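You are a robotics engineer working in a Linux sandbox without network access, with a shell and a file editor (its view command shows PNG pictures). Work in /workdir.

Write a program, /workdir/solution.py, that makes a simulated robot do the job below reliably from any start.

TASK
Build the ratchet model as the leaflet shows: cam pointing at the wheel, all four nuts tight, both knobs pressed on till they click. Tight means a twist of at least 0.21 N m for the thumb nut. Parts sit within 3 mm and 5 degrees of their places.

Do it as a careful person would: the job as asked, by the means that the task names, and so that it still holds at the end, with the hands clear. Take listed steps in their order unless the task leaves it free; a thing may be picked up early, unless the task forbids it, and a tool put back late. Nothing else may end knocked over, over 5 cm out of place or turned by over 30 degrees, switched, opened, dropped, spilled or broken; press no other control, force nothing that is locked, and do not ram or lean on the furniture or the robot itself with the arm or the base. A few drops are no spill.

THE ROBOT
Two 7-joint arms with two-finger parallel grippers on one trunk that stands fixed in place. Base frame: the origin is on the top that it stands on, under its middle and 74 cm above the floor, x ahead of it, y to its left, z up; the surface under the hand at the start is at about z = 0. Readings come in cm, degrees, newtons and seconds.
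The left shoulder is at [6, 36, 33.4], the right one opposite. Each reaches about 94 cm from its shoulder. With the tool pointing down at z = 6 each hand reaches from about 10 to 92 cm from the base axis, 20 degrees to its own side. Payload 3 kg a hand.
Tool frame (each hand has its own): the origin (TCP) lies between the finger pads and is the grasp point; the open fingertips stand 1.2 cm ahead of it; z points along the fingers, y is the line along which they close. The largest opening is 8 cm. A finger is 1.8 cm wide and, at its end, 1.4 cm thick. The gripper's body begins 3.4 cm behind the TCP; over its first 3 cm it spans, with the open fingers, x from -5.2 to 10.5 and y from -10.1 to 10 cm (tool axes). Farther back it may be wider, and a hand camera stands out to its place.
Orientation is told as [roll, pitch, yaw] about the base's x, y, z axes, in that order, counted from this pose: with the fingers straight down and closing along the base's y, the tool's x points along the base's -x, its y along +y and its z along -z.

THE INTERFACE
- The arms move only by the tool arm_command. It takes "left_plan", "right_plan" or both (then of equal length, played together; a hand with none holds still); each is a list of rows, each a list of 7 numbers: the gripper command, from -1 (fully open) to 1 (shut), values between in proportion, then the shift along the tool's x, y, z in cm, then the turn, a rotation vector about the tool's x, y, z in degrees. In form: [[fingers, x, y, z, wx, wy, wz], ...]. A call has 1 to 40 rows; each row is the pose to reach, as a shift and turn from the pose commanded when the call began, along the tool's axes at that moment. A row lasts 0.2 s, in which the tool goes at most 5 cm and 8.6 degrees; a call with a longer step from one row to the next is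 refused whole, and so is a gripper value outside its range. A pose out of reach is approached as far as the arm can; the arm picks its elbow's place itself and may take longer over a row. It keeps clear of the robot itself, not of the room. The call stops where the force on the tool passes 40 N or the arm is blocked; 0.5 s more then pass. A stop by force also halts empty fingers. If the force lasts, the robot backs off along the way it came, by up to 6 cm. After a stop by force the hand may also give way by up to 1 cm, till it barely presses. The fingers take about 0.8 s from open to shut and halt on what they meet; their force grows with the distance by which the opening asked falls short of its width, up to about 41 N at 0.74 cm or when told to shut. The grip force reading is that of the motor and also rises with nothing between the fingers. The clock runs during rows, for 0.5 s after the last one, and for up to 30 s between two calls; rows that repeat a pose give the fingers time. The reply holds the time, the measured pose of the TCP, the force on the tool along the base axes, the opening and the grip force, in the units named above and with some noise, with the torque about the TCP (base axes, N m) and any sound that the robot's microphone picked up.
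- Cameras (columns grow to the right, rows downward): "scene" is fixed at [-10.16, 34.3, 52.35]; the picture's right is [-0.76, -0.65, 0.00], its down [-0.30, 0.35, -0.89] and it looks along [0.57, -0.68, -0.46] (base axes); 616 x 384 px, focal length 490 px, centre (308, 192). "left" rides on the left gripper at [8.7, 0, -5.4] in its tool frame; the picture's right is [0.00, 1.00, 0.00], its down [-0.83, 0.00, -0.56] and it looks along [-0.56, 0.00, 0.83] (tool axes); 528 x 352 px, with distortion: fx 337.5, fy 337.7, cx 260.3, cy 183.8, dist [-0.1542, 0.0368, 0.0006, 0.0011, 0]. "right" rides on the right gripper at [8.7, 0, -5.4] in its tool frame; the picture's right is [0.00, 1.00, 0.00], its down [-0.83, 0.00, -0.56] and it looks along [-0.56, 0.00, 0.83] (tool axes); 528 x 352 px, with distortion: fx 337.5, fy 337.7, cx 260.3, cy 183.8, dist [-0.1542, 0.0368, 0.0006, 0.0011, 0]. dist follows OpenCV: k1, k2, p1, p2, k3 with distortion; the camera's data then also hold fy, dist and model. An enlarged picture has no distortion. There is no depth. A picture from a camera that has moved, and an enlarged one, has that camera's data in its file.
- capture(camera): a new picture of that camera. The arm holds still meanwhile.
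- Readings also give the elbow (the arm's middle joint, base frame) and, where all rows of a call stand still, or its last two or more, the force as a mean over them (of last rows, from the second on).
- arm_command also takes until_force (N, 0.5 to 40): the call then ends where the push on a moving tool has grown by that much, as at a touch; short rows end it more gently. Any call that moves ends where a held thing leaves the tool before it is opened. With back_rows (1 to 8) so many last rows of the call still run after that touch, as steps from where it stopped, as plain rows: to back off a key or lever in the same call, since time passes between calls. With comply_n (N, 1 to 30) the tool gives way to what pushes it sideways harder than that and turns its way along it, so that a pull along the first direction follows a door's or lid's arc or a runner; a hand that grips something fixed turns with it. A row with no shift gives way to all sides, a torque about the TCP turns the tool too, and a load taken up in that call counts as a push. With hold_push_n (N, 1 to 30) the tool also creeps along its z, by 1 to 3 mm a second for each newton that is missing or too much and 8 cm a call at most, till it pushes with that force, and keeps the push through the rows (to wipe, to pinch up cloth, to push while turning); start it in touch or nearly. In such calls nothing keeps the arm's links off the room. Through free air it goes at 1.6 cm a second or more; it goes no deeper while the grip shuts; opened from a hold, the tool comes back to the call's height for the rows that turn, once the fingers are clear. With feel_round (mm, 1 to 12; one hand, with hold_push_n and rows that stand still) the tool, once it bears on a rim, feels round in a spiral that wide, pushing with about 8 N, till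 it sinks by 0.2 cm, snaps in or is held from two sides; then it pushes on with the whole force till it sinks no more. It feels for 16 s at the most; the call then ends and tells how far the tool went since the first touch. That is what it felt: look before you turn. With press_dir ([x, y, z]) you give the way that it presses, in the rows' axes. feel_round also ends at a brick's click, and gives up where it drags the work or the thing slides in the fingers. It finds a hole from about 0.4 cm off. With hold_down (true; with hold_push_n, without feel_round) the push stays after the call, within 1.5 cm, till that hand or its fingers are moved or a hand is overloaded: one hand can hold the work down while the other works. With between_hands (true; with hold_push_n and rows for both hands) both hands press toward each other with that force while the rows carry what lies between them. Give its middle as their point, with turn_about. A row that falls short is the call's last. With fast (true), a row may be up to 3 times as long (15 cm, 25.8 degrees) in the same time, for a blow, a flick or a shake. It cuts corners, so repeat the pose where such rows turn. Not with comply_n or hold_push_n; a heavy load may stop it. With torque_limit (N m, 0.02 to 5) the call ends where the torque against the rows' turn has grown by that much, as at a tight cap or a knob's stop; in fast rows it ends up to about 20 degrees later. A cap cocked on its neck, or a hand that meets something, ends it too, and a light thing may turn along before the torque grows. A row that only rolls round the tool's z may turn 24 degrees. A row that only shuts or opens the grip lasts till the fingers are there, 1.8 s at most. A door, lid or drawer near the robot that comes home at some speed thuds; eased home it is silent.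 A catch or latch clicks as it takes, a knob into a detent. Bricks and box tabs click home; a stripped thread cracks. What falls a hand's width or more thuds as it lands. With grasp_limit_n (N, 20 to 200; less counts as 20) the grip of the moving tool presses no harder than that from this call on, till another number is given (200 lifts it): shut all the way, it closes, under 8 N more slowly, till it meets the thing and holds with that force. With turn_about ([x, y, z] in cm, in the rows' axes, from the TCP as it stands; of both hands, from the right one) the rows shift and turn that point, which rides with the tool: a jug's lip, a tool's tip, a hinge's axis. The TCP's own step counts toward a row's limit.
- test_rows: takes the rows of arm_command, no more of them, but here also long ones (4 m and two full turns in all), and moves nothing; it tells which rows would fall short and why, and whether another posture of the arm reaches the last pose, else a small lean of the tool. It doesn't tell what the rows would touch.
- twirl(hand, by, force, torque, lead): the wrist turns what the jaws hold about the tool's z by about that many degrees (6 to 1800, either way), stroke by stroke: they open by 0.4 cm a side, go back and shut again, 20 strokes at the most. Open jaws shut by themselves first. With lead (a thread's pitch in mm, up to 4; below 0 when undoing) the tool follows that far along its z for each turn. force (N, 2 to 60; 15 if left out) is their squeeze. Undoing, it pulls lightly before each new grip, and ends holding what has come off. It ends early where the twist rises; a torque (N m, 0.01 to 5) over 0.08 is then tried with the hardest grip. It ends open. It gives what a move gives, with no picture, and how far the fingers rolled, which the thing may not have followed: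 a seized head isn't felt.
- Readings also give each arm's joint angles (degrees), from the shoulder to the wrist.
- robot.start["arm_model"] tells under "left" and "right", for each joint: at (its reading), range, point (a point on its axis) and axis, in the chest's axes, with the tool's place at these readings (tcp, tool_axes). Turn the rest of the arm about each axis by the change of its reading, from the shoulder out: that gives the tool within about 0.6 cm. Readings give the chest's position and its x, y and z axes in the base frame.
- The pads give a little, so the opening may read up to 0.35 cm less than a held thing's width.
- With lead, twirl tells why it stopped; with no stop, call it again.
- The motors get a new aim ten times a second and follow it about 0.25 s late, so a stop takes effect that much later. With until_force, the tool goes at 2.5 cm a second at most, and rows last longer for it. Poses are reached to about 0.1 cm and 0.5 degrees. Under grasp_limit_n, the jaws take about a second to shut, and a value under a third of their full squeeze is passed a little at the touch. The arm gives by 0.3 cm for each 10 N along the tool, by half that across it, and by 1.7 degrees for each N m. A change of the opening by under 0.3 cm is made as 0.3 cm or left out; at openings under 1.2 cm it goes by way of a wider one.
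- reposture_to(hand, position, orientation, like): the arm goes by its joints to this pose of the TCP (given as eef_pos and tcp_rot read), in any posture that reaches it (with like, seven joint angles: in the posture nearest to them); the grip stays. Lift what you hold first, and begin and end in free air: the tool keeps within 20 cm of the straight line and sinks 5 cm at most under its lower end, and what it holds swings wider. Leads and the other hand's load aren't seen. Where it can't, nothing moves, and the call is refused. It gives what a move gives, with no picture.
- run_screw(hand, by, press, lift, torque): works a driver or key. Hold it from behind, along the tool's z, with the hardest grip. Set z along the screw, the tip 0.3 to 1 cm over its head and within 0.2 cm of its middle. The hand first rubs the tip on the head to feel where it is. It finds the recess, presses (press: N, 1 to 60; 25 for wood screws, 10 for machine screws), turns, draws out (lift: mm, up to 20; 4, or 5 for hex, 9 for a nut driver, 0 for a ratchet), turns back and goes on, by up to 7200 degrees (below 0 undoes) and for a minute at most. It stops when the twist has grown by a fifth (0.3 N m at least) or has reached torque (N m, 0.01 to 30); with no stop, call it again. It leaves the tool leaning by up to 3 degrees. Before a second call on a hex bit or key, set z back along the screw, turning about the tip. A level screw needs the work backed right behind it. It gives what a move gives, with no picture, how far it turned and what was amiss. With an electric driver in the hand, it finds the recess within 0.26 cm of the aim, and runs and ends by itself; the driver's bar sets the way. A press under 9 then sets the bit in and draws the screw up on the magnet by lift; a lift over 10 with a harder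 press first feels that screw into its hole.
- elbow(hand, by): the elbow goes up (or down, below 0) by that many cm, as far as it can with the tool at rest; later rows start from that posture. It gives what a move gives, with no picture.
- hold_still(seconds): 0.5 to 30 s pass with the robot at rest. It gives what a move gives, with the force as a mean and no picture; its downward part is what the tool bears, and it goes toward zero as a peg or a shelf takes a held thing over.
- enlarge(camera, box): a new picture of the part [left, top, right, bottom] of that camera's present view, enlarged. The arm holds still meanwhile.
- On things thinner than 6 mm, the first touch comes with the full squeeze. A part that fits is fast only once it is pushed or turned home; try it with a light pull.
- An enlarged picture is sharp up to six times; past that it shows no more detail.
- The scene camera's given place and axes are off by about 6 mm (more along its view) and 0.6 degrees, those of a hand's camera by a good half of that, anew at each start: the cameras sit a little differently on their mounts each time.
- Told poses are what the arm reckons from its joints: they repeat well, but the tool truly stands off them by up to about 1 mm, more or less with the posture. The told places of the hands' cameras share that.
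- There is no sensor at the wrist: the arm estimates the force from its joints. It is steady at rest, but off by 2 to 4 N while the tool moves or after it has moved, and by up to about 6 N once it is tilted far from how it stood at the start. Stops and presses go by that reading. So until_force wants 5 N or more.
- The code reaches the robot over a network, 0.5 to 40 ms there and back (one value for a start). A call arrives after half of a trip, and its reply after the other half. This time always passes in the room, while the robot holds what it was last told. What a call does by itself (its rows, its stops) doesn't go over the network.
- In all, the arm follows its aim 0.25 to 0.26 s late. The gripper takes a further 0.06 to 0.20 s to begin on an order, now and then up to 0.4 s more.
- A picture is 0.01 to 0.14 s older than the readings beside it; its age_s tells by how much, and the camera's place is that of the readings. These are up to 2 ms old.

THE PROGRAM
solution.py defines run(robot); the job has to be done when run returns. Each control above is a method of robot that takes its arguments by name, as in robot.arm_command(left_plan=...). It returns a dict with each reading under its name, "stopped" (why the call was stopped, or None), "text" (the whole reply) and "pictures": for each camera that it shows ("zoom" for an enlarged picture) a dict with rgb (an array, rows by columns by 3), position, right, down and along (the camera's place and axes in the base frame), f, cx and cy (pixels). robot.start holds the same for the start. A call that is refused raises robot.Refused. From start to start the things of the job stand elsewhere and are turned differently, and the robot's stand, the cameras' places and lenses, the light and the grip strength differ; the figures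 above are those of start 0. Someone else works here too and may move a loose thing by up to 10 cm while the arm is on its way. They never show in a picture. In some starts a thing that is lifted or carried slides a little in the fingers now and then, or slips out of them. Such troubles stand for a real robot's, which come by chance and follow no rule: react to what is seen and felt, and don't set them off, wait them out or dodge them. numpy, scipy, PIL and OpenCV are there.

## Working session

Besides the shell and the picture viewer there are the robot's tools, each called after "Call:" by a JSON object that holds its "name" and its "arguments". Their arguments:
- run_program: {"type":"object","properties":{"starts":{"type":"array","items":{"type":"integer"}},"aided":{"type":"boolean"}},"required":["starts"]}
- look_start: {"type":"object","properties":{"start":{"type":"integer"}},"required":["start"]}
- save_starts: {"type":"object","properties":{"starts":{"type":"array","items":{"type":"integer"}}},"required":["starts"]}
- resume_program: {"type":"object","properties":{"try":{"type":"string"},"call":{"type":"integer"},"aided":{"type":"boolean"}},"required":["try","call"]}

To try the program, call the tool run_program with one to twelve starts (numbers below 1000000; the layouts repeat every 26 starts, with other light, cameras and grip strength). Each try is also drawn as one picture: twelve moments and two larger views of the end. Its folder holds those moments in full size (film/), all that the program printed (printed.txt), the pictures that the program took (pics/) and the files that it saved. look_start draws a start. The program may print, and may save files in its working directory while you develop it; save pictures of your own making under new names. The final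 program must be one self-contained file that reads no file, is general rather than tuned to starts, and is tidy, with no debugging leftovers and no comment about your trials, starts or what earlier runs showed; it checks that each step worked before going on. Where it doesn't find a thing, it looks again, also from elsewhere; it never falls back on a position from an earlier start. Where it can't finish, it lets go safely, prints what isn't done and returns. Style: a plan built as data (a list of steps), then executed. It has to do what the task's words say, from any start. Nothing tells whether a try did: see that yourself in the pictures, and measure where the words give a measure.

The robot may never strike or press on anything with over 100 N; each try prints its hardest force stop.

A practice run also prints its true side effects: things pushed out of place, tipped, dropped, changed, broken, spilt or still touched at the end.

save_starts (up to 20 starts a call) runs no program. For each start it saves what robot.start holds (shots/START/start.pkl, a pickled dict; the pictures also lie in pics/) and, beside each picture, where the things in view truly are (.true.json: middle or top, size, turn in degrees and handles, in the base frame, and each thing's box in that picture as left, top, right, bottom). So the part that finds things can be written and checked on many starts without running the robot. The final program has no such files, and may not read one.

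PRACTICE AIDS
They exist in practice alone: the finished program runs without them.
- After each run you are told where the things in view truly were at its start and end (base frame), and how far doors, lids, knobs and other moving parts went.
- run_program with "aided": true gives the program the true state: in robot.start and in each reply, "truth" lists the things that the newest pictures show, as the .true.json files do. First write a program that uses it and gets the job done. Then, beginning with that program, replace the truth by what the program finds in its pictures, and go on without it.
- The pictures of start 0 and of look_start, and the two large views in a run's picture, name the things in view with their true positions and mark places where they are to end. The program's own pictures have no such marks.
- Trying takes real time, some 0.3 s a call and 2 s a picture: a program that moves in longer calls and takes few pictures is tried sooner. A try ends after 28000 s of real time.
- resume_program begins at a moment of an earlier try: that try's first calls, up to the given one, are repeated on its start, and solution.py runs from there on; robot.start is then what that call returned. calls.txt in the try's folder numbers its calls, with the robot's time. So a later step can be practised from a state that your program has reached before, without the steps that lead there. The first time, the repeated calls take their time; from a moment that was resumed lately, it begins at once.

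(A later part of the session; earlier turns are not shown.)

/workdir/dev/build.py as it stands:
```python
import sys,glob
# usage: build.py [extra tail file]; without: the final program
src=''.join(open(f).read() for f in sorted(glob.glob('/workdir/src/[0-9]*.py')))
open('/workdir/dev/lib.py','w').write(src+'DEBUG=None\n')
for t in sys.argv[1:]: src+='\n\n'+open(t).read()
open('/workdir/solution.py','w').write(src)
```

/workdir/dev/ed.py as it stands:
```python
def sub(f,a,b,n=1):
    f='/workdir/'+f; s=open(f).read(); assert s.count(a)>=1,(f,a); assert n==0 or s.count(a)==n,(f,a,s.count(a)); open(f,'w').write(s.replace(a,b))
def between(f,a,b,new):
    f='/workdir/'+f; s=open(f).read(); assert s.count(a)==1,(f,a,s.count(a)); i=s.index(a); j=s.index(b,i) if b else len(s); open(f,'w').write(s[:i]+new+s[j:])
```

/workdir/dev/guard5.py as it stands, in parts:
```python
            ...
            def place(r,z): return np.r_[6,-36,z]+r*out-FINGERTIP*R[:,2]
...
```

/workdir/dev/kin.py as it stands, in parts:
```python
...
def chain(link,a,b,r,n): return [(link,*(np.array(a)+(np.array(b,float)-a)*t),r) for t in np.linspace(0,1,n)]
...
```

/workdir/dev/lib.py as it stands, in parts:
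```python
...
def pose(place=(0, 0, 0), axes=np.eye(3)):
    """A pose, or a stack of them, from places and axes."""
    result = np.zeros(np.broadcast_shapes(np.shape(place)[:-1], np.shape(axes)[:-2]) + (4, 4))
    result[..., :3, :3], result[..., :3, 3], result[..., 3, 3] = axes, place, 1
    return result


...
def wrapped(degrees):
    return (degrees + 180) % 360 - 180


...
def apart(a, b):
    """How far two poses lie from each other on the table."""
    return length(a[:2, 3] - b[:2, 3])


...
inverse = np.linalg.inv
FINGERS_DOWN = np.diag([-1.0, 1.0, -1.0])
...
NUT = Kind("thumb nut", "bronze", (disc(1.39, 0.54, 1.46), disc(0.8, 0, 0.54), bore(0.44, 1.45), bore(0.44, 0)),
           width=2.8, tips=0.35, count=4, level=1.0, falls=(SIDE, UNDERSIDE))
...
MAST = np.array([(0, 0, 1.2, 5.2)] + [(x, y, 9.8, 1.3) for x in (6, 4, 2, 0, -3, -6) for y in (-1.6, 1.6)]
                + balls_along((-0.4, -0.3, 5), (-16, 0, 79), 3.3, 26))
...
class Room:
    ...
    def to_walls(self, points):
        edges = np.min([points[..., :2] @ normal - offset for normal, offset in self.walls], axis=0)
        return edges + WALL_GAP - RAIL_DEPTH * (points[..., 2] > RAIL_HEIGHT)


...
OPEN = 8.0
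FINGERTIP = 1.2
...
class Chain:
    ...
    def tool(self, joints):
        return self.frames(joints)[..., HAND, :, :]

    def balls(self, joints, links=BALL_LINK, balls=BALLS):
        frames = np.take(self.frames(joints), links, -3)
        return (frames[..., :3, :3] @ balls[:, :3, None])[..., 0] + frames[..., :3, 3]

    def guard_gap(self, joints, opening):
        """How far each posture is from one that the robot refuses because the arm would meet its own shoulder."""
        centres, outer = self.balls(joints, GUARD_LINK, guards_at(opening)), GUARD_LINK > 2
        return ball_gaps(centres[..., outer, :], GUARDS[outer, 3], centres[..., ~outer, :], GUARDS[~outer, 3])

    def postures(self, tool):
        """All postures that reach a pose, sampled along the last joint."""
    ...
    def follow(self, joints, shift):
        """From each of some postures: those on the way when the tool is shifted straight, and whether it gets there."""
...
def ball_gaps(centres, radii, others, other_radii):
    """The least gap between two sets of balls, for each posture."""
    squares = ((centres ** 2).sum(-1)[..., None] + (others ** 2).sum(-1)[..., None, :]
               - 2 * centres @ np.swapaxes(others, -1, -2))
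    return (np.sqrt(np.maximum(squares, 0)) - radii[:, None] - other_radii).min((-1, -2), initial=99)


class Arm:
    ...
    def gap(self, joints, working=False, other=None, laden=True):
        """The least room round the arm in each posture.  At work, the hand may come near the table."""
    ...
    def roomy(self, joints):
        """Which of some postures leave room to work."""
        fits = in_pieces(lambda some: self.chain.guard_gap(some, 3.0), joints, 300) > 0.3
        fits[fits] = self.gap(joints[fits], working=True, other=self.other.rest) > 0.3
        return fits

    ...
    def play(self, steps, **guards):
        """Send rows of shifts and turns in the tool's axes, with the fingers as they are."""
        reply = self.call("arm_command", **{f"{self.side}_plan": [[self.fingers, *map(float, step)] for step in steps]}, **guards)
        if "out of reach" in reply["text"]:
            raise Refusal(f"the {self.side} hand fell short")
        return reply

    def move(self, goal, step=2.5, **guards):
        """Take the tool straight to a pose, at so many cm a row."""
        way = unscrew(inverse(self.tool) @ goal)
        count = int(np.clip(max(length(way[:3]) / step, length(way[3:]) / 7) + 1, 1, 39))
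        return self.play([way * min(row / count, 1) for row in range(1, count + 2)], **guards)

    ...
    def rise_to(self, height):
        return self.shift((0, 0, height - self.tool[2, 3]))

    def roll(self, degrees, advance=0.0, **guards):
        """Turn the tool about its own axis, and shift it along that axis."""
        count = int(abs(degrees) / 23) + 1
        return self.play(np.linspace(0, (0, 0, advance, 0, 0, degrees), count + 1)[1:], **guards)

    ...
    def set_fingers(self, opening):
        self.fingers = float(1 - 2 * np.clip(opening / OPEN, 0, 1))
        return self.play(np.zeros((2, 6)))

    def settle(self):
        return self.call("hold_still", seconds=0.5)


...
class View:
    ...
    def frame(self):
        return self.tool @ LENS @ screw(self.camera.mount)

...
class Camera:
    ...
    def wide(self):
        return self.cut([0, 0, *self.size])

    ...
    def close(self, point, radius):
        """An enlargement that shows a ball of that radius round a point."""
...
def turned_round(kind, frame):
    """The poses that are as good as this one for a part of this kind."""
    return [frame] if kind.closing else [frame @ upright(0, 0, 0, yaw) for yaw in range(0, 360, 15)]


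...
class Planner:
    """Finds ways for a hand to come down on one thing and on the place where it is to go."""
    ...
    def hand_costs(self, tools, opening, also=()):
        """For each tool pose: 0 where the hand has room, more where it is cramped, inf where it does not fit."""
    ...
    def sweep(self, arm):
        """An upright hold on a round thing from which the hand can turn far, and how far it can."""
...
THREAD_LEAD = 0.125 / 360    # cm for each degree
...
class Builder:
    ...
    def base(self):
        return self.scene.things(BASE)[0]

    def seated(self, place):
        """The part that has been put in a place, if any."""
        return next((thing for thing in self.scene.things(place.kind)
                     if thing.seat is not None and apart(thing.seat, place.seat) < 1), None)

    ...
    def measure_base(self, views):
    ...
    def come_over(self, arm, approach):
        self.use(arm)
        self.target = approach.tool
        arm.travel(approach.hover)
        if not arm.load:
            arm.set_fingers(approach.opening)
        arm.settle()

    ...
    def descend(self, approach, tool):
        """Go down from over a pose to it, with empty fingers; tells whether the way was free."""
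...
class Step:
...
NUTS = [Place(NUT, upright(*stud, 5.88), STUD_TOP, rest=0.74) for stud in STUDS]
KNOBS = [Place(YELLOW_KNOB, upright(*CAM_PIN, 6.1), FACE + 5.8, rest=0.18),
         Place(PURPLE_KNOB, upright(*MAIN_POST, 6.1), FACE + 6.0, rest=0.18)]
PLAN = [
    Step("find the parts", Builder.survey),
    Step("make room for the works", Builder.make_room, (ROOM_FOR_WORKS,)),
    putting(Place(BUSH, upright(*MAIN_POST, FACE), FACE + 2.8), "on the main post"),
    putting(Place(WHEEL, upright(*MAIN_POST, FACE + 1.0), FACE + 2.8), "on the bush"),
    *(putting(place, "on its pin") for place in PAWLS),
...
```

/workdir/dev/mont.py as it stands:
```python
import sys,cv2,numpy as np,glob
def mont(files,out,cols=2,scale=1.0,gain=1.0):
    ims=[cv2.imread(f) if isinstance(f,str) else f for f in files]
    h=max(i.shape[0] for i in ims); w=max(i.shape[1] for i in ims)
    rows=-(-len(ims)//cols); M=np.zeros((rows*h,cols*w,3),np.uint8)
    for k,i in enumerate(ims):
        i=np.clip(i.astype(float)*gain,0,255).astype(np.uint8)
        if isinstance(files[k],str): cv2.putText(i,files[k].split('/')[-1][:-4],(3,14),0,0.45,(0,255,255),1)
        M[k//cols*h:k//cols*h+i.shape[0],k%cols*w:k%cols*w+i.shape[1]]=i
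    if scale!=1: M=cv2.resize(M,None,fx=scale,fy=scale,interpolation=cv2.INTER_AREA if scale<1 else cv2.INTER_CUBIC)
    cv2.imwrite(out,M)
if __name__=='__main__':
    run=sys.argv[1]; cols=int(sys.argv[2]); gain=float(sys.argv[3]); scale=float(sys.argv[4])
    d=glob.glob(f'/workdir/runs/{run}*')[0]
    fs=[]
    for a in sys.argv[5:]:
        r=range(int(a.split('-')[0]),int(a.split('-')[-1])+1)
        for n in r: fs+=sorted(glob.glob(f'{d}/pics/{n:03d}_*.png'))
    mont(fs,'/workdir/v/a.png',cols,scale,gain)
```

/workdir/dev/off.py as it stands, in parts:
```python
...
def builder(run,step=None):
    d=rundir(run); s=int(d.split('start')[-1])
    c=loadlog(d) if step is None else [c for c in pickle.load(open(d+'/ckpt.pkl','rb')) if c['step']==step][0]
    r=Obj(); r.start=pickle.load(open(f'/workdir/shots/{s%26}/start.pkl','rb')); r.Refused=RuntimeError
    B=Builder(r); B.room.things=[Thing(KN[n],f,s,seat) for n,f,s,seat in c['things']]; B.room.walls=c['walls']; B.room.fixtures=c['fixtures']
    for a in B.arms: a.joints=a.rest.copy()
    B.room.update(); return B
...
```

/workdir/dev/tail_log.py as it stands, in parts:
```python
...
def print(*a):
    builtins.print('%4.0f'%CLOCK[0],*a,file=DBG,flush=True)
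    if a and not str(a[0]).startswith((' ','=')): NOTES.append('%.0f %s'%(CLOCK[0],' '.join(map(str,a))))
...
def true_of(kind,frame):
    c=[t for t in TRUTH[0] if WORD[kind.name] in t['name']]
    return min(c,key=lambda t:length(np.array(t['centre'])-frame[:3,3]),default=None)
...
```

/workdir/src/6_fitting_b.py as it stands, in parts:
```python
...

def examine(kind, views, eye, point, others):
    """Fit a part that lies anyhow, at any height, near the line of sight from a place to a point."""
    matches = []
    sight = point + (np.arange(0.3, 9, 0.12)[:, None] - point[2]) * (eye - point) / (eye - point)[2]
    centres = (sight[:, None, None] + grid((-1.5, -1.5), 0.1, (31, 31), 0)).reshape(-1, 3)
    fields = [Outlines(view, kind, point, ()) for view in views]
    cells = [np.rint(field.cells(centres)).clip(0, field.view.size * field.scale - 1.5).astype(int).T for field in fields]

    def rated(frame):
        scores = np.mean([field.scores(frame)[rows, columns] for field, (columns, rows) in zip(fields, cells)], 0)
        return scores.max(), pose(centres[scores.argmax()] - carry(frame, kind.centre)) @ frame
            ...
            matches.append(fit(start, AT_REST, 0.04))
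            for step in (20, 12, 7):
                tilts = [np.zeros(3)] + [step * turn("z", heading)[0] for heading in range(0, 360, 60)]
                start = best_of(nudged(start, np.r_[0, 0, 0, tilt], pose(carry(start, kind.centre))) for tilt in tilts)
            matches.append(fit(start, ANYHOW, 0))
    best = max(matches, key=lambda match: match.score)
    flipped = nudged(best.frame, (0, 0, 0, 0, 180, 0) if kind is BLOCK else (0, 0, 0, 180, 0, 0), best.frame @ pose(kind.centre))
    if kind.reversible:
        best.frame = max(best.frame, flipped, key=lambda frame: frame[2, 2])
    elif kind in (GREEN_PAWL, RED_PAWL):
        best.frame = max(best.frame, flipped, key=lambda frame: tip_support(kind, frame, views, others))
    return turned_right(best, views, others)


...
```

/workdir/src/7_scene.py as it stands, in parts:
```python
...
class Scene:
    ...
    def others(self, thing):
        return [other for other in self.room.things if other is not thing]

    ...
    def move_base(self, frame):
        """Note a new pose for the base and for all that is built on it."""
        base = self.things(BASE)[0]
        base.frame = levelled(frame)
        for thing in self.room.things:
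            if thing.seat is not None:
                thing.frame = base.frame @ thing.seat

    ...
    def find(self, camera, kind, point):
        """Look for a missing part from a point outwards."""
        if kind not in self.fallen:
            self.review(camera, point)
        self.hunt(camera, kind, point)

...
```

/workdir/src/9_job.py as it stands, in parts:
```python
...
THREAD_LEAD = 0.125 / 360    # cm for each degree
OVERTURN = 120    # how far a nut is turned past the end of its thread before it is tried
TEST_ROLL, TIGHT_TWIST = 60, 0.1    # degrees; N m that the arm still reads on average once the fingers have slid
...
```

```bash
cd /workdir; sed -n 95,293p src/7_scene.py; awk '$2>690 && $2<800 && /hold_still/' runs/071_start56/calls.txt | head -20; grep "== step 1[5-9]" runs/071_start56/dbg.txt
```

```text
        heights = np.maximum(nearer * (3 + 5 * inside), leaflet * (before > edge) * (1 + 2.2 * (before - edge)))
        self.room.fixtures = np.float32(np.minimum(heights, TALLEST))
        self.room.update()

    def footprints(self):
        mask = np.zeros(CELLS, np.uint8)
        for thing in self.room.things:
            for prism in thing.kind.prisms:
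                mask |= outline_mask(thing, prism)[0]
        return grown(mask, 1.5) > 0

    def explained(self, view, point):
        """Whether a point lies, in a view, on a thing that is already known."""
        pixel, margin = view.project(point), 0.5 * view.focal / length(point - view.frame[:3, 3])
        return any(cv2.pointPolygonTest(cv2.convexHull(np.float32(view.project(carry(thing.frame, prism.corners())))),
                                        tuple(map(float, pixel)), True) > -margin
                   for thing in self.room.things for prism in thing.kind.prisms)

    def identify(self, camera, views, kind, frame):
        """Enlarge a likely place and tell which part of that colour stands there."""
        middle = carry(frame, kind.middle)
        views = [camera.close(middle, 7 if kind in (BASE, COVER) else kind.reach + 2.5)] + views * (kind in (BASE, COVER))
        matches = [recognise(rival, views, middle, 2 + length(rival.middle[:2]), self.room.things)
                   for rival in KINDS if rival.colour == kind.colour]
        best = max(filter(None, matches), key=lambda match: match.score, default=None)
        if DEBUG: DEBUG('identify', views, kind, frame, matches)
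        return best if best and best.support > 0.55 and best.shown > 0.55 else None

    def in_area(self, point):
        normal, offset = self.room.walls[0]
        return -6 < point[0] < 72 and -1.5 < point[:2] @ normal - offset < WORK_WIDTH

    def candidates(self, views, blocked, kind):
        fixed = 1 - grown(1 - bulky(blocked & ~self.footprints()), 1.5)
        for _, frame in likely_places(kind, views, views[0].aimed_at(), views[0].frame[2, 3], close=False):
            middle = carry(frame, kind.middle)
            if self.in_area(middle) and (kind is BASE or not at_cells(fixed, middle)) and not self.explained(views[0], middle):
                yield frame

    def scan(self, camera, views):
        """Add the parts that the views show and that are not known yet."""
        bare, _, seen = table_masks(views)
        for kind in (kind for kind in KINDS if not self.sure_of(kind) and kind not in self.fallen):
            for frame in itertools.islice(self.candidates(views, seen & ~bare, kind), kind.count + 2):
                if self.sure_of(kind):
                    break
                match = self.identify(camera, views, kind, frame)
                if match and match.kind not in self.fallen and not self.explained(views[0], carry(match.frame, match.kind.middle)):
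                    thing = Thing(match.kind, match.frame, match.support)
                    if not camera.calibrated:
                        self.sightings.append((thing, views[0], views[0].project(carry(thing.frame, thing.kind.middle))))
                    self.room.things.append(thing)
                    for doubtful in sorted(self.things(match.kind), key=lambda thing: -thing.support)[match.kind.count:]:
                        self.room.things.remove(doubtful)

    def sure_of(self, kind):
        return sum(thing.support > 0.7 for thing in self.things(kind)) >= kind.count

    def calibrate(self, camera):
        """Measure the camera's mounting, from pictures of the base while only the wrist turns."""
        arm, base, views = camera.arm, self.things(BASE)[0], []
        sweep = np.linspace(-145, 145, 6)
        for lean, height in itertools.product((0, 15, 30, 45), (17, 21)):
            tools = [upright(*base.frame[:2, 3], 0, yaw) @ pose(axes=turn("y", lean)) @ pose((0, 0, height), FINGERS_DOWN)
                     for yaw in range(0, 360, 30)]
            joints = np.vstack([arm.chain.postures(tool) for tool in tools])[::5, None].repeat(len(sweep), 1)
            joints[..., 6] = sweep
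            gaps = arm.gap(joints).min(1) if len(joints) else np.zeros(0)
            if (gaps > 2).any():
                break
        else:
            raise Trouble("no room to look at the base")
        for posture in joints[np.argmin(arm.awkwardness(joints[:, 0], gaps) + 1000 * (gaps <= 2))]:
            if views:
                arm.spin(posture[6] - arm.joints[6])
            else:
                arm.travel(posture)
            arm.settle()
            views.append(camera.wide())
        standing = upright(*base.frame[:2, 3], 0, yaw_of(base.frame))
        for start in (standing, best_shift(BASE, standing, views, self.others(base), 2.0)):
            match = refine(BASE, start, views, self.others(base), (1, 1, 0, 0.15, 0.15, 5),
                           (1.2, 0.7, 0.4, 0.2, 0.1), mount_slack=(0.4, 0.4, 0.7, 0.4, 0.4, 0.4))
            if DEBUG: DEBUG('calibrate', views, BASE, base.frame, [match])
            if match.support > 0.75:
                break
            camera.mount = np.zeros(6)
        else:
            raise Astray(base)
        for thing, view, pixel in self.sightings:
            shift = view.on_level(pixel, thing.kind.level) - carry(thing.frame, thing.kind.middle)
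            thing.frame = pose(shift) @ thing.frame
        self.move_base(match.frame)
        camera.calibrated, self.sightings = True, []

    def move_base(self, frame):
        """Note a new pose for the base and for all that is built on it."""
        base = self.things(BASE)[0]
        base.frame = levelled(frame)
        for thing in self.room.things:
            if thing.seat is not None:
                thing.frame = base.frame @ thing.seat

    def find_base(self, views, guesses=()):
        """Find the base anew, at one of some guessed poses or by its colour."""
        base = self.things(BASE)[0]
        loose = [thing for thing in self.others(base) if thing.seat is None]
        by_colour = [frame @ upright(0, 0, 0, 180 * (frame[0, :2] @ base.frame[0, :2] < 0))
                     for _, frame in likely_places(BASE, views, base.frame[:3, 3], 14)[:2]]
        match = max((locate(BASE, frame, views, loose, 1.5) for frame in (*guesses, *by_colour, base.frame)),
                    key=lambda match: match.support * (match.shown > 0.25))
        if DEBUG: DEBUG('findbase', views, BASE, base.frame, [match])
        if match.support < 0.65:
            raise Astray(base)
        self.move_base(match.frame)

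    def review(self, camera, point):
        """Look again round a point: forget the loose things that are gone from there, and add what is new."""
        views = self.look_over(camera, point)
        for thing in [thing for thing in self.room.things if thing.seat is None and thing.kind is not BASE]:
            if length(thing.frame[:2, 3] - point[:2]) < 9:
                close = [camera.close(carry(thing.frame, thing.kind.middle), min(thing.kind.reach + 2, 7))]
                match = locate(thing.kind, thing.frame, close, self.others(thing))
                if match.support > 0.55:
                    thing.frame = match.frame
                elif match.shown > 0.7:
                    self.room.things.remove(thing)
        self.scan(camera, views)
        self.room.update()

    def lookouts(self, first):
        """Points from over which the whole table is seen, the nearest to a given one first."""
        normal, offset = self.room.walls[0]
        points = [np.array([x, (offset + beside - x * normal[0]) / normal[1]])
                  for x in (16, 34, 52) for beside in np.arange(8, WORK_WIDTH, 17)]
        return sorted(points, key=lambda point: length(point - first[:2]))

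    def search(self, camera, first, kinds=KINDS):
        """Look all over the table until no part of these kinds is missing."""
        for point in self.lookouts(first):
            if not set(self.missing()) & set(kinds):
                break
            with suppress(Trouble):
                self.scan(camera, self.look_over(camera, point))
                self.room.update()

    def hunt(self, camera, kind, first):
        """Look for a missing part that may lie anyhow: round a point, on the base, then all over the table."""
        leads, tried = [], []
        for point in [first, self.things(BASE)[0].centre] + self.lookouts(first):
            if kind not in self.missing():
                break
            with suppress(Trouble):
                view = stitched(self.look_over(camera, point, height=36))
                leads += [(match.score, view.frame[:3, 3], view.on_level(view.project(carry(match.frame, kind.centre)), 2))
                          for match in glimpses(kind, view, self.room.things) if match.score > 0.6]
            leads = [lead for lead in leads if self.in_area(lead[2]) and at_cells(self.room.fixtures, lead[2]) < 6]
            for _ in range(3):
                leads = [lead for lead in leads if all(length(lead[2] - place) > 1.5 for place in tried)]
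                if leads and kind in self.missing():
                    _, eye, place = max(leads, key=lambda lead: lead[0])
                    tried.append(place)
                    self.inspect(camera, kind, eye, place)

    def inspect(self, camera, kind, eye, point):
        """Look from several sides at a point that was seen from a place; note the part if it lies there."""
        views, radius = [], length(kind.corners - kind.centre).max() + 3
        bearing = np.degrees(np.arctan2(eye[1] - point[1], eye[0] - point[0]))
        for offset, heading in itertools.product(((10, 0, 24), (16, 0, 36)), (0, 120, 240, 60, 180, 300)):
            if len(views) < 3:
                with suppress(Trouble):
                    camera.aim(point + turn("z", bearing + heading) @ offset, point)
                    views.append(camera.close(point, radius))
        if len(views) < 2:
            return
        match = examine(kind, views, eye, point, self.room.things)
        if DEBUG: DEBUG('inspect', views, kind, pose(point), [match])
        thing = Thing(kind, match.frame, 1.0)
        taken = any(other.clearance(thing.centre) < 0.1 for other in self.room.things if other.kind is not BASE)
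        beneath = at_cells(self.room.heights() * (self.room.fixtures == 0), carry(thing.frame, kind.corners)).max()
        if match.support > 0.6 and match.shown > 0.4 and -0.8 < lowest(thing.frame, kind.corners) < beneath + 0.7 and not taken:
            if not thing.toppled:
                height = thing.frame[2, 3]
                thing.frame = upright(*thing.frame[:2, 3], height * (height > 0.25), yaw_of(thing.frame))
            self.room.things.append(thing)
            self.room.update()

    def find(self, camera, kind, point):
        """Look for a missing part from a point outwards."""
        if kind not in self.fallen:
            self.review(camera, point)
        self.hunt(camera, kind, point)

    def find_again(self, camera, thing):
        self.room.things = self.others(thing)
        self.find(camera, thing.kind, thing.centre)

    def missing(self):
        return [kind for kind in KINDS if len(self.things(kind)) < kind.count]
638 779.3 s hold_still
641 784.4 s hold_still
648 792.7 s hold_still
651 797.3 s hold_still
 575 == step 15 make room for the nuts
 602 == step 16 put the thumb nut on stud 1
 636 == step 17 tighten nut 1
 779 == step 18 put the thumb nut on stud 2
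 809 == step 19 tighten nut 2
```

```bash
cd /workdir/dev; grep -n "self.fallen" ../src/7_scene.py | head -2; cat > _e.py <<'E'
from ed import *
sub('src/7_scene.py',"match = examine(kind, views, eye, point, self.room.things)","match = examine(kind, views, eye, point, self.room.things, self.headings.get(kind, np.zeros(3)))")
sub('src/7_scene.py',"""        self.room.things = self.others(thing)
        self.find(""","""        self.room.things, self.headings[thing.kind] = self.others(thing), thing.frame[:3, 0]
        self.find(""")
sub('src/6_fitting_b.py','''def examine(kind, views, eye, point, others):
    """Fit a part that lies anyhow, at any height, near the line of sight from a place to a point."""
''','''def examine(kind, views, eye, point, others, heading):
    """Fit a part that lies anyhow, at any height, near the line of sight from a place to a point.

    Where top and underside look alike, the way that its x axis last pointed helps to tell them apart."""
''')
sub('src/6_fitting_b.py',"key=lambda frame: frame[2, 2])","key=lambda frame: frame[2, 2] + 0.9 * frame[:3, 0] @ heading)")
E
python3 _e.py; sed -n 48,62p ../src/7_scene.py; awk '$2>634 && $2<638' ../runs/071_start56/calls.txt
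```

```text
45:        self.fallen = set()    # the kinds of which a part has fallen: they cannot be taken to stand upright
137:        for kind in (kind for kind in KINDS if not self.sure_of(kind) and kind not in self.fallen):
        return [thing for thing in self.room.things if thing.kind is kind]

    def loose(self, kind):
        return [thing for thing in self.things(kind) if thing.seat is None]

    def others(self, thing):
        return [other for other in self.room.things if other is not thing]

    def look_from(self, camera, eye, target):
        camera.aim(eye, target)
        views = camera.quarters()
        if camera.tint is None:
            tones, seen = flatten(views, lambda view: view.tones, grid((14, -46), 0.5, (70, 90), 0))
            colours = tones[seen][:, 1:]
            camera.tint = np.median(colours, 0)
535 634.2 s arm_command
536 634.2 s enlarge
537 634.3 s enlarge
538 635.5 s hold_still
```

```bash
cd /workdir/dev; cat > _e.py <<'E'
from ed import *
sub('src/7_scene.py',"""they cannot be taken to stand upright
""","""they cannot be taken to stand upright
        self.headings = {}     # for each kind: the x axis of the part that was last lost from sight
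""")
E
python3 _e.py
cat > tail_z.py <<'E'
def gauge(self,place):
    nut=self.seated(place); planner=Planner(self.room,nut)
    (_,approach,stroke),arm=min([(o,a) for a in self.arms if (o:=planner.sweep(a))],key=lambda p:p[0][0]+25*self.arms.index(p[1]))
    grip=inverse(nut.frame)@approach.tool
    self.come_over(arm,approach); self.measure_base([arm.camera.wide()]); self.descend(approach,nut.frame@grip)
    def yaw():
        arm.camera.close(nut.centre,1); t=true_of(NUT,nut.frame); return t['yaw'] if t else np.nan
    def shut(f): arm.fingers=1.; arm.play(np.zeros((6,6)),grasp_limit_n=f); return arm.settle()[arm.side+'_finger_force']
    j0=arm.joints[6]
    def back(): arm.set_fingers(approach.opening); arm.roll(j0-arm.joints[6],-.1); arm.move(nut.frame@grip,step=.3)
    to_go=(nut.seat[2,3]-place.seat[2,3])/THREAD_LEAD
    while to_go>200:
        shut(200); y=yaw(); roll=min(stroke,to_go-190); arm.roll(roll,.1+roll*THREAD_LEAD); to_go-=arm.joints[6]-j0
        print('  G free %.0f nut %.0f'%(arm.joints[6]-j0,-wrapped(yaw()-y)%360))
        nut.seat=pose(place.seat[:3,3]+(0,0,max(to_go,0)*THREAD_LEAD),nut.seat[:3,:3]); self.scene.move_base(self.base.frame); back()
    total=0; y=yaw()
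    for f,n in ((25,4),(30,1),(35,1),(200,2)):
        for k in range(n):
            idle=np.mean([arm.roll(3)[arm.side+'_torque'][2] for _ in range(6)]); arm.roll(-18)
            F=shut(f); out=[]
            for _ in range(14):
                arm.roll(14); y2=yaw(); total-=wrapped(y2-y); y=y2; out.append('%.0f:%.2f'%(total,arm.twist-idle))
            print('  G grip',F,'w',arm.width,' '.join(out)); back()
    arm.rise_to(approach.height); arm.set_fingers(OPEN)
PLAN[17]=Step('gauge',gauge,(NUTS[0],)); PLAN[19]=Step('gauge',gauge,(NUTS[1],)); LAST=20
def endcheck(): pass
E
python3 build.py tail_log.py tail_z.py
```

```text
(no output)
```

Call:
{"name": "resume_program", "arguments": {"try": "071_start56", "call": 538, "aided": true}}

```text
start 56: the program ran to its end; ended at 1281 s after 819 calls; force stops 0; side effects: none; picture: runs/072_start56/film.png
truly, at the start (base frame, cm): ratchet model base middle [32.5, -52.0, 3.7], turned -90.0 degrees; wide bronze bush middle [20.2, -50.5, 0.5], turned -37.0 degrees; toothed ratchet wheel middle [26.4, -29.3, 2.5], turned -162.0 degrees; green model pawl middle [14.0, -56.1, 1.1], turned -18.0 degrees; red model pawl middle [17.2, -67.0, 1.1], turned -139.0 degrees; yellow selector cam middle [24.9, -17.5, 2.9], turned 125.0 degrees; black spring block middle [30.6, -78.5, 1.1], turned 15.0 degrees; black spring block middle [16.1, -74.2, 1.1], turned -32.0 degrees; cover spacer middle [36.7, -65.3, 1.9], turned -30.0 degrees; cover spacer middle [17.3, -80.8, 1.9], turned -102.0 degrees; cover spacer middle [46.3, -65.7, 1.9], turned -147.0 degrees; cover spacer middle [25.3, -69.6, 1.9], turned -145.0 degrees; clear model cover middle [42.0, -23.5, 1.2], turned -89.0 degrees; thumb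 nut middle [39.6, -70.8, 0.8], turned -134.0 degrees; thumb nut middle [52.4, -76.5, 0.8], turned -79.0 degrees; thumb nut middle [46.6, -70.8, 0.8], turned 132.0 degrees
truly, at the end (base frame, cm): ratchet model base middle [33.9, -52.9, 3.7], turned -100.0 degrees; toothed ratchet wheel middle [34.6, -49.1, 5.1], turned -52.0 degrees; green model pawl middle [36.5, -56.0, 2.7], turned -102.0 degrees; red model pawl middle [30.6, -54.9, 2.7], turned -101.0 degrees; yellow selector cam middle [33.5, -55.3, 4.5], turned -99.0 degrees; black spring block middle [38.4, -55.5, 2.7], turned -100.0 degrees; black spring block middle [28.9, -53.8, 2.7], turned 80.0 degrees; cover spacer middle [38.2, -62.8, 3.5], turned 172.0 degrees; cover spacer middle [41.5, -45.1, 3.5], turned 63.0 degrees; cover spacer middle [26.4, -60.6, 3.5], turned 176.0 degrees; clear model cover middle [34.0, -52.9, 6.5], turned -101.0 degrees; thumb nut middle [38.2, -62.8, 6.6], turned -130.0 degrees; thumb nut middle [52.4, -76.5, 0.8], turned -79.0 degrees; thumb nut middle [46.6, -70.8, 0.8], turned 132.0 degrees; thumb nut middle [26.4, -60.6, 6.6], turned -124.0 degrees; big purple knob middle [48.9, -42.5, 1.6], turned -87.0 degrees
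0 restored 071 17 635.5 628.5 | 1281 DONE | 1281 real 643s
```

```bash
cd /workdir; grep " G " runs/072_start56/dbg.txt | cut -c8-
```

```text
G free 276 nut 309
G free 276 nut 308
G free 276 nut 309
G free 277 nut 309
G free 277 nut 307
G free 277 nut 308
G free 254 nut 282
G free 26 nut 28
G grip 23.6 w 2.74 12:0.25 17:0.34 18:0.12 19:0.30 19:0.20 19:0.14 20:0.05 20:0.07 20:0.12 20:0.19 20:-0.00 20:0.10 21:0.24 21:0.28
G grip 24.7 w 2.74 21:0.14 21:-0.02 21:0.04 22:0.16 22:0.32 22:0.01 22:0.10 22:0.21 22:0.24 22:-0.05 22:0.07 23:0.20 23:0.16 23:0.23
G grip 24.4 w 2.74 23:0.11 23:0.06 23:0.15 23:0.36 23:0.13 23:0.06 23:0.16 24:0.17 24:0.10 24:-0.05 24:0.14 24:0.08 24:0.28 24:0.01
G grip 25.2 w 2.74 24:0.01 24:0.10 25:-0.09 25:0.26 25:0.11 25:0.11 25:0.18 25:0.21 25:0.25 26:0.21 26:0.11 26:0.26 26:0.11 26:-0.04
G grip 25.5 w 2.74 26:0.04 26:0.15 26:0.16 26:0.28 27:-0.01 27:0.12 27:0.24 27:0.13 27:0.15 27:0.12 27:0.17 27:0.37 27:0.39 27:0.17
G grip 33.4 w 2.74 27:-0.01 27:0.21 27:0.32 28:0.11 28:0.08 28:0.14 28:0.20 28:0.41 28:0.12 28:0.21 29:0.03 29:0.21 29:0.15 29:0.12
G grip 42.6 w 2.74 29:0.22 29:0.31 30:0.37 30:0.12 30:0.32 30:0.20 30:0.32 30:0.37 30:0.20 31:0.04 31:0.33 31:0.12 31:0.37 31:0.41
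G grip 42.1 w 2.74 31:0.29 31:0.27 32:0.34 32:0.23 32:0.14 32:0.35 32:0.17 32:0.32 33:0.30 33:0.28 33:0.42 33:0.25 33:0.16 33:0.21
G free 277 nut 0
G free 276 nut 0
G free 277 nut 0
G free 276 nut 0
G free 276 nut 0
G free 275 nut 0
G free 247 nut 0
G free 30 nut 0
G grip 24.8 w 2.74 0:0.25 0:-0.04 0:0.11 0:0.20 0:0.22 0:0.13 0:0.16 0:0.30 0:0.10 0:0.06 0:0.11 0:0.16 0:0.16 0:-0.14
G grip 24.5 w 2.74 0:-0.29 0:0.03 0:0.18 0:0.28 0:0.11 0:-0.14 0:0.17 0:0.27 0:0.23 0:0.21 0:0.16 0:0.19 0:0.31 0:-0.05
G grip 25.5 w 2.74 0:-0.34 0:0.17 0:0.11 0:0.02 0:-0.04 0:0.12 0:0.11 0:0.25 0:-0.05 0:-0.10 0:0.21 0:-0.08 0:0.31 0:0.02
G grip 25.3 w 2.74 0:0.05 0:0.17 0:0.29 0:0.17 0:0.15 0:0.19 0:0.22 0:0.26 0:0.05 0:-0.07 0:0.10 0:0.21 0:0.10 0:0.19
G grip 25.6 w 2.74 0:0.28 0:0.13 0:0.27 0:0.15 0:0.11 0:0.19 0:0.25 0:0.11 0:0.01 0:0.14 0:0.16 0:0.28 0:0.12 0:0.01
G grip 33.5 w 2.74 0:0.19 0:0.42 0:0.18 0:0.15 0:0.15 0:0.27 0:0.37 0:0.42 0:0.18 0:0.20 0:0.37 0:0.29 0:0.38 0:0.10
G grip 42.3 w 2.74 0:0.05 0:0.35 0:0.42 0:0.27 0:0.34 0:0.32 0:0.51 0:0.36 0:0.15 0:0.09 0:0.43 0:0.39 0:0.38 0:0.21
G grip 42.4 w 2.74 0:0.07 0:0.42 0:0.15 0:0.21 0:0.21 0:0.16 0:0.29 0:0.20 0:0.18 0:0.24 0:0.33 0:0.12 0:0.27 0:0.22
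```

```bash
cd /workdir; sed -i 's/^OVERTURN = 120 /OVERTURN = 360 /' src/9_job.py; awk '$1>=385 && $1<=480' runs/071_start55/dbg.txt | cut -c1-230; echo; awk '$1>=195 && $1<=260' runs/071_start40/dbg.txt | cut -c1-200
```

```text
 385 == step 6 put the cam between the pawls, pointing at the wheel
 385    70 base base [ 20.22 -15.17  -0.02  79.3 ] d [ 0. -0. -0. -0.] 1.00/0.81 T [20.2, -15.2, 3.7] 79.0 t0
 385    71 placed green pawl [18.14 -9.9   1.57 79.54] d [-0.03 -0.01 -0.01  0.23] 0.84/1.00 T [17.7, -12.0, 2.7] 78.0 t0
 385    placed [-0.01  0.03 -0.01  0.23]
 385    72 base base [ 20.22 -15.17  -0.02  79.31] d [-0. -0.  0.  0.] 1.00/0.81 T [20.2, -15.2, 3.7] 79.0 t0
 385    73 placed red pawl [ 24.06 -10.97   1.54  78.62] d [ 0.    0.04 -0.05 -0.69] 0.94/1.00 T [23.7, -13.1, 2.7] 80.0 t0
 385    placed [ 0.04  0.01 -0.05 -0.69]
 385   take cam right lean 0 lift [ 0.   0.  10.5] cost 28/79 
 395    74 hover cam [  26.22   14.04   -0.02 -146.03] d [ 0.08 -0.09 -0.02 -0.2 ] 0.94/1.00 T [26.8, 14.3, 2.9] -147.0 t0
 401    75 grasp cam [  26.24   14.04   -0.   -146.37] d [ 0.02 -0.01  0.02 -0.35] 0.91/0.73 T [26.8, 14.3, 2.9] -147.0 t0
 404    width 1.14 25.8
 412    STOP stopped (right hand): the arm was blocked (forearm on something outside); the commanded pose is now the measur
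 412    STOP stopped (right hand): the arm was blocked (forearm on something outside); the commanded pose is now the measur
 412    LEG right [  52.   15.   15. -129.   -6.  144.   24.] [  28.  -70.   19. -162.  106.  124.  133.] at [  60.  -60.    3. -159.   97.  150.  126.] tool [20.89 -0.7  54.84] F [2.2 0.2 1. ] gap -1.8 other [  76.  -25.   -1. -1
 412 put the cam between the pawls, pointing at the wheel: the right arm was stopped on its way
 434    76 findbase base [ 20.15 -15.15   0.05  79.32] d [-0.07  0.02  0.07  0.01] 1.00/0.33 T [20.2, -15.2, 3.7] 79.0 t0
 438    77 identify cam [  26.36   14.07    0.01 -146.64] d [-0.   -0.01  0.01 -6.64] 0.98/0.52 T [26.8, 14.4, 2.9] -147.0 t0
 438    78 identify cam [  26.36   14.07    0.01 -146.71] d [  -2.2     0.18    0.01 -106.71] 0.96/0.52 T [26.8, 14.4, 2.9] -147.0 t0
 438    79 identify cam [  26.36   14.07    0.   -146.64] d [ -0.8   -2.01   0.   113.36] 0.97/0.52 T [26.8, 14.4, 2.9] -147.0 t0
 438    80 identify cover [ 52.43  25.17  -0.02 -68.24] d [  -0.33   -0.52   -0.02 -168.24] 0.35/0.80 T [40.0, -1.6, 1.2] -93.0 t0
 459    81 inspect cam [  26.28   14.06    0.08 -146.6 ] d [  -0.46   -0.25   -1.92 -146.6 ] 0.93/1.00 T [26.8, 14.4, 2.9] -147.0 t0
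 459    82 base base [ 20.15 -15.15   0.05  79.32] d [0. 0. 0. 0.] 0.00/0.00 T [20.2, -15.2, 3.7] 79.0 t0
 459 put the cam between the pawls, pointing at the wheel: the base is not where it was
 477    83 findbase base [ 20.14 -15.12   0.06  79.23] d [-0.01  0.03  0.01 -0.09] 1.00/0.33 T [20.2, -15.2, 3.7] 79.0 t0
 477    84 base base [ 20.15 -15.12  -0.05  79.26] d [ 0.    0.   -0.11  0.03] 1.00/1.00 T [20.2, -15.2, 3.7] 79.0 t0
 477    85 placed green pawl [18.07 -9.9   1.74 79.55] d [-0.02 -0.06  0.19  0.29] 0.91/0.75 T [17.7, -12.0, 2.7] 78.0 t0
 477    placed [-0.06  0.01  0.19  0.29]
 477    86 base base [ 20.15 -15.12  -0.07  79.26] d [-0.   -0.   -0.02 -0.  ] 1.00/1.00 T [20.2, -15.2, 3.7] 79.0 t0
 477    87 placed red pawl [ 23.98 -10.96   1.68  78.71] d [-0.01  0.    0.16 -0.55] 0.93/0.74 T [23.7, -13.1, 2.7] 80.0 t0
 477    placed [ 0.    0.01  0.16 -0.55]
 477   take cam right lean 0 lift [ 0.   0.  10.5] cost 22/67 

 203    88 calibrate base [ 32.49 -12.12   0.   -90.1 ] d [-0.02 -0.17 -0.01  0.27] 1.00/0.89 T [32.5, -12.0, 3.7] -90.0 t0
 203    REF [ -40.   14.  -20. -128.    8.  141.  143.] -> [-73.  48.  -2. -78. -12. 131.  28.] [ 23.2 -37.4  12.6] guard 23.7>38.1 w 8.01
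 206    REF [ -56.   31.  -13. -103.   -1.  136.   85.] -> [-73.  48.  -2. -78. -12. 131.  28.] [ 23.2 -37.4  12.6] guard 33.4>38.1 w 8.01
 208    REF [-63.  40.  -9. -91.  -5. 133.  56.] -> [-73.  48.  -2. -78. -12. 131.  28.] [ 23.2 -37.4  12.6] guard 36.9>38.1 w 8.01
 209    REF [-67.  44.  -8. -85.  -7. 132.  41.] -> [-73.  48.  -2. -78. -12. 131.  28.] [ 23.2 -37.4  12.6] guard 37.6>38.1 w 8.01
 209    REF [-67.  44.  -8. -85.  -7. 132.  41.] -> [-71.  46.  -4. -81. -11. 131.  35.] [ 24.4 -36.1  13. ] guard 37.6>37.8 w 8.01
 209 put the green pawl on its pin: reposture_to was refused: it found no way there; nothing moved
 214    89 findbase base [ 32.55 -12.14   0.06 -90.06] d [ 0.06 -0.02  0.06  0.04] 1.00/0.34 T [32.5, -12.0, 3.7] -90.0 t0
 214   take green pawl left lean 24 lift [ 0.   0.  10.5] cost 70/34 
 222    90 hover green pawl [  23.02  -37.38   -0.01 -140.32] d [-0.17 -0.02 -0.01  0.09] 0.91/1.00 T [24.8, -35.9, 1.1] -141.0 t0
 227    91 grasp green pawl [  22.87  -37.14   -0.01 -142.75] d [-0.15  0.24  0.   -2.43] 0.15/0.61 T [29.9, -35.1, 1.1] -147.0 t0
 231    width 0.0 25.7
 231 put the green pawl on its pin: the green pawl is not between the fingers
 236    92 identify green pawl [  28.08  -36.35    0.   -145.96] d [-0.21  0.21  0.   -5.96] 0.96/0.79 T [29.9, -35.1, 1.1] -147.0 t0
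 236    93 identify wheel [ 34.6  -39.7   -0.    -1.97] d [-0.29  0.06 -0.   -1.97] 0.06/1.00 T [32.5, -8.2, 5.1] -169.0 t0
 236   take green pawl right lean 0 lift [ 4.97  3.36 10.5 ] cost 85/23 
 246    REF [  0. -45.   0. -95.   0.  60.  45.] -> [  -8.  -30.   17. -106.   69.  121.  -35.] [ 49.7 -11.9  78.8] guard 29.3>31.9 w 8.01
 248    REF [  -2.  -38.    8. -101.   34.   91.    6.] -> [  -8.  -30.   17. -106.   69.  121.  -35.] [ 49.7 -11.9  78.8] guard 33.4>31.9 w 8.01
 259    96 hover green pawl [  28.02  -36.31   -0.01 -146.2 ] d [-0.06  0.04 -0.01 -0.25] 0.91/0.86 T [29.9, -35.1, 1.1] -147.0 t0
```

```bash
cd /workdir; awk '$1>=1235 && $1<=1275' runs/071_start72/dbg.txt | cut -c1-200; echo; awk '$1>=1860 && $1<=1900' runs/071_start72/dbg.txt | cut -c1-200; echo;  awk '$1>=325 && $1<=385' runs/071_start58/dbg.txt | cut -c1-200
```

```text
1242    263 hover thumb nut [ 26.39 -67.62  -0.    -9.21] d [ -0.24   0.03  -0.   -12.43] 0.95/1.00 T [26.4, -67.6, 0.8] -144.0 t0
1247    264 grasp thumb nut [ 26.23 -67.56   0.     3.07] d [-0.15  0.06  0.01 -0.15] 0.09/1.00 T [33.4, -73.8, 0.8] -131.0 t0
1251    width 0.0 25.3
1251 put the thumb nut on stud 2: the thumb nut is not between the fingers
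1257    265 identify thumb nut [ 33.4  -73.67  -0.     2.64] d [-0.14 -0.02 -0.    2.64] 0.93/1.00 T [33.4, -73.8, 0.8] -131.0 t0
1257   take thumb nut right lean 0 lift [ 0.   0.  10.5] cost 14/22 
1266    267 hover thumb nut [ 37.42 -72.94  -0.   -12.25] d [ -0.18  -0.03  -0.   -13.97] 0.96/1.00 T [33.4, -73.8, 0.8] -131.0 t0
1271    268 grasp thumb nut [ 37.45 -72.92  -0.02  -7.6 ] d [ 0.02  0.02 -0.02 -9.32] 0.98/1.00 T [33.4, -73.8, 0.8] -131.0 t0
1274    width 2.73 36.0

1860    down 1.28 [ 0.6 -2.1 -0.3]
1869    STOP stopped in row 3 (right hand): it sank and bears again, or is held from two sides; the commanded pose is now t
1869    STOP stopped in row 3 (right hand): it sank and bears again, or is held from two sides; the commanded pose is now t
1870    down -0.12 [ 1.  -1.2  3.3]
1874    315 base base [ 33.46 -40.11  -0.03  77.51] d [ 0.02 -0.01 -0.   -0.03] 0.98/0.72 T [33.5, -40.2, 3.7] 77.0 t0
1874    316 placed purple knob [ 32.59 -43.8    6.08  90.34] d [-0.05  0.01 -0.17 -2.08] 0.81/1.00 
1874    placed [ 0.01  0.05 -0.17 -2.08]
1875 == step 27 press the purple knob on
1875 press the purple knob on: the purple knob is out of reach
1882    317 findbase base [ 33.56 -40.09   0.01  77.54] d [0.1  0.02 0.04 0.04] 0.86/0.34 T [33.5, -40.2, 3.7] 77.0 t0
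1892    318 base base [ 33.47 -40.17  -0.02  77.5 ] d [-0.09 -0.08 -0.02 -0.04] 0.99/0.72 T [33.5, -40.2, 3.7] 77.0 t0
1898    SOUND : snap
1898    SOUND : snap
1898    pressed True [ 0.4 -4.3 -1.1] [ 0.12 -0.05 -0.11]

 327    82 hover cam [ 14.92   3.    -0.   173.54] d [-0.06 -0.12 -0.   -0.5 ] 0.93/1.00 T [15.4, 3.0, 2.9] 174.0 t0
 333    83 grasp cam [ 14.98   2.98   0.05 173.42] d [ 0.06 -0.02  0.05 -0.12] 0.91/0.84 T [15.4, 3.0, 2.9] 174.0 t0
 336    width 1.12 38.2
 338    STOP stopped in row 5 (right hand): the held thing left the tool; the commanded pose is now the measured one
 338    STOP stopped in row 5 (right hand): the held thing left the tool; the commanded pose is now the measured one
 338 put the cam between the pawls, pointing at the wheel: the cam slipped out of the fingers
 364    84 inspect cam [ 16.18   6.45   1.3  154.17] d [ -1.36  -2.62  -0.7  154.17] 0.60/1.00 T [17.7, 8.9, 1.1] 158.0 t90
 364    85 base base [  33.58  -31.08    0.02 -101.67] d [0. 0. 0. 0.] 0.00/0.00 T [33.6, -31.0, 3.7] -101.0 t0
 364 put the cam between the pawls, pointing at the wheel: the base is not where it was
 381    86 findbase base [  33.54  -31.02    0.02 -101.62] d [-0.04  0.06  0.    0.05] 1.00/0.35 T [33.6, -31.0, 3.7] -101.0 t0
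 381    87 base base [  33.54  -31.01   -0.08 -101.61] d [-0.    0.   -0.1   0.02] 1.00/1.00 T [33.6, -31.0, 3.7] -101.0 t0
 381    88 placed green pawl [  35.52  -36.26    1.66 -101.62] d [ 0.01  0.06  0.14 -0.02] 0.90/0.75 T [36.1, -34.1, 2.7] -102.0 t0
 381    placed [-0.06 -0.    0.14 -0.02]
 381    89 base base [  33.54  -31.01   -0.11 -101.61] d [-0.    0.   -0.02 -0.  ] 1.00/1.00 T [33.6, -31.0, 3.7] -101.0 t0
 381    90 placed red pawl [  29.64  -35.15    1.5  -101.53] d [ 0.01 -0.05  0.01  0.07] 0.91/0.75 T [30.1, -33.0, 2.7] -100.0 t0
 381    placed [0.04 0.02 0.01 0.07]
 381   take cam right lean -11 lift [ 0.   0.  10.5] cost 29/10 ROUGH
```

```bash
cd /workdir/dev; python3 build.py tail_log.py; export OMP_NUM_THREADS=1 OPENBLAS_NUM_THREADS=1; grep -h LEG ../runs/06[5-9]*/dbg.txt ../runs/07*/dbg.txt | cut -c1-250; cat > _a.py <<'E'
from off import *
B=builder('071_start72',27); place=KNOBS[1]; knob=B.seated(place); print(knob.frame[:3,3])
planner, top = Planner(B.room, knob), pose((0, 0, place.kind.height + FINGERTIP), FINGERS_DOWN)
tools = [frame @ top for frame in turned_round(place.kind, knob.frame)]
print(planner.hand_costs(np.array(tools),0))
arm=B.arms[0]
J=np.vstack([arm.chain.postures(t) for t in tools]); r=arm.roomy(J); print(len(J),r.sum())
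path,poss=arm.chain.follow(J[r],np.tile([0,0,3.],(r.sum(),1))); print(poss.sum(), arm.gap(path[-1][poss],other=arm.other.rest,laden=False).max())
B=builder('071_start55',6); arm=B.arms[0]
a=np.array([52,15,15,-129,-6,144,24.]); b=np.array([28,-70,19,-162,106,124,133.]); P=np.linspace(a,b,12)
print(arm.gap(P)); print(arm.chain.guard_gap(P,1.1)); print(arm.chain.tool(P)[:,:3,3].T)
c=arm.chain.balls(P); ex=BALL_LINK>2
print('mast',ball_gaps(c[:,ex],BALLS[ex,3],MAST[:,:3],MAST[:,3])); print('walls',(arm.room.to_walls(c[:,ex])-BALLS[ex,3]).min(1))
q=np.array([[60,-60,3,-159,97,150,126.]]); c=arm.chain.balls(q); print('at: mast',ball_gaps(c[:,ex],BALLS[ex,3],MAST[:,:3],MAST[:,3]),(arm.room.to_walls(c[:,ex])-BALLS[ex,3]).min(1))
E
python3 _a.py
```

```text
1351    LEG right [ -47.   -7.   18. -120.   20.  126.   99.] [ -18.  -21.   44. -120.  -31.  164.  -18.] at [-32.  20.  32. -71. -12.  73.  63.] tool [ 64.36 -44.68  47.46] F [-0.8  0.7 -0.9] gap -2.8 other [  74.  -25.    1. -110.    0.   85.   -0.
 412    LEG right [  52.   15.   15. -129.   -6.  144.   24.] [  28.  -70.   19. -162.  106.  124.  133.] at [  60.  -60.    3. -159.   97.  150.  126.] tool [20.89 -0.7  54.84] F [2.2 0.2 1. ] gap -1.8 other [  76.  -25.   -1. -110.   -0.   85.    0
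[ 32.64 -43.82   6.25]
[0. 0. 0. 0. 0. 0. 0. 0. 0. 0. 0. 0. 0. 0. 0. 0. 0. 0. 0. 0. 0. 0. 0. 0.]
1330 1200Traceback (most recent call last):
  File "/workdir/dev/_a.py", line 8, in <module>
    path,poss=arm.chain.follow(J[r],np.tile([0,0,3.],(r.sum(),1))); print(poss.sum(), arm.gap(path[-1][poss],other=arm.other.rest,laden=False).max())
                                                                                      ~~~~~~~~~~~~~~~~~~~~~~~~~~~~~~~~~~~~~~~~~~~~~~~~~~~~~~~~~~~~^^
    return umr_maximum(a, axis, None, out, keepdims, initial, where)
ValueError: zero-size array to reduction operation maximum which has no identity
```

```bash
cd /workdir/dev; export OMP_NUM_THREADS=1 OPENBLAS_NUM_THREADS=1; cat > _a.py <<'E'
from off import *
B=builder('071_start72',27); place=KNOBS[1]; knob=B.seated(place); print(knob.frame)
planner, top = Planner(B.room, knob), pose((0, 0, place.kind.height + FINGERTIP), FINGERS_DOWN)
tools = [frame @ top for frame in turned_round(place.kind, knob.frame)]
arm=B.arms[0]
J=np.vstack([arm.chain.postures(t) for t in tools]); r=arm.roomy(J); print(len(J),r.sum())
path,poss=arm.chain.follow(J[r],np.tile([0,0,3.],(r.sum(),1))); print(poss.sum(),path.shape); print(path[:,100])
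B=builder('071_start55',6); arm=B.arms[0]
a=np.array([52,15,15,-129,-6,144,24.]); b=np.array([28,-70,19,-162,106,124,133.]); P=np.linspace(a,b,12)
print(arm.gap(P)); print(arm.chain.guard_gap(P,1.1)); print(arm.chain.tool(P)[:,:3,3].T)
c=arm.chain.balls(P); ex=BALL_LINK>2
print('mast',ball_gaps(c[:,ex],BALLS[ex,3],MAST[:,:3],MAST[:,3])); print('walls',(arm.room.to_walls(c[:,ex])-BALLS[ex,3]).min(1))
q=np.array([[60,-60,3,-159,97,150,126.]]); c=arm.chain.balls(q); print('at: mast',ball_gaps(c[:,ex],BALLS[ex,3],MAST[:,:3],MAST[:,3]),(arm.room.to_walls(c[:,ex])-BALLS[ex,3]).min(1))
E
python3 _a.py
```

```text
[[ -0.04  -1.     0.    32.64]
 [  1.    -0.04   0.   -43.82]
 [  0.     0.     1.     6.25]
 [  0.     0.     0.     1.  ]]
1330 1200
0 (6, 1200, 7)
[[ 106.02   34.13 -100.7  -171.96   68.34  143.62 -123.  ]
 [ 108.52   36.41 -103.52 -172.31   67.08  141.16 -122.02]
 [ 110.44   38.57 -105.92 -172.57   65.76  138.86 -121.13]
 [ 112.1    40.67 -108.13 -172.77   64.45  136.62 -120.32]
 [ 113.51   42.7  -110.18 -172.9    63.13  134.46 -119.58]
 [ 113.41   42.64 -110.12 -172.87   63.12  134.51 -119.61]]
[3.27 4.39 3.31 3.32 4.65 7.37 7.47 7.68 7.64 7.29 6.31 5.7 ]
[23.17 22.4  21.12 19.89 18.71 17.57 16.47 15.42 14.41 13.44 12.5  11.58]
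[[27.05 27.73 27.97 27.84 27.4  26.73 25.89 24.95 23.93 22.86 21.73 20.52]
 [14.14 12.79 11.32  9.81  8.32  6.89  5.52  4.17  2.81  1.37 -0.22 -2.03]
 [15.36 20.03 24.43 28.58 32.49 36.2  39.76 43.19 46.54 49.8  52.99 56.08]]
mast [15.93 17.1  17.91 18.51 19.04 19.58 20.22 20.91 21.09 19.7  18.82 18.41]
walls [25.61 23.29 21.07 19.01 17.14 15.51 13.09 10.77  8.85  7.36  6.31  5.7 ]
at: mast [18.46] [-1.91]
```

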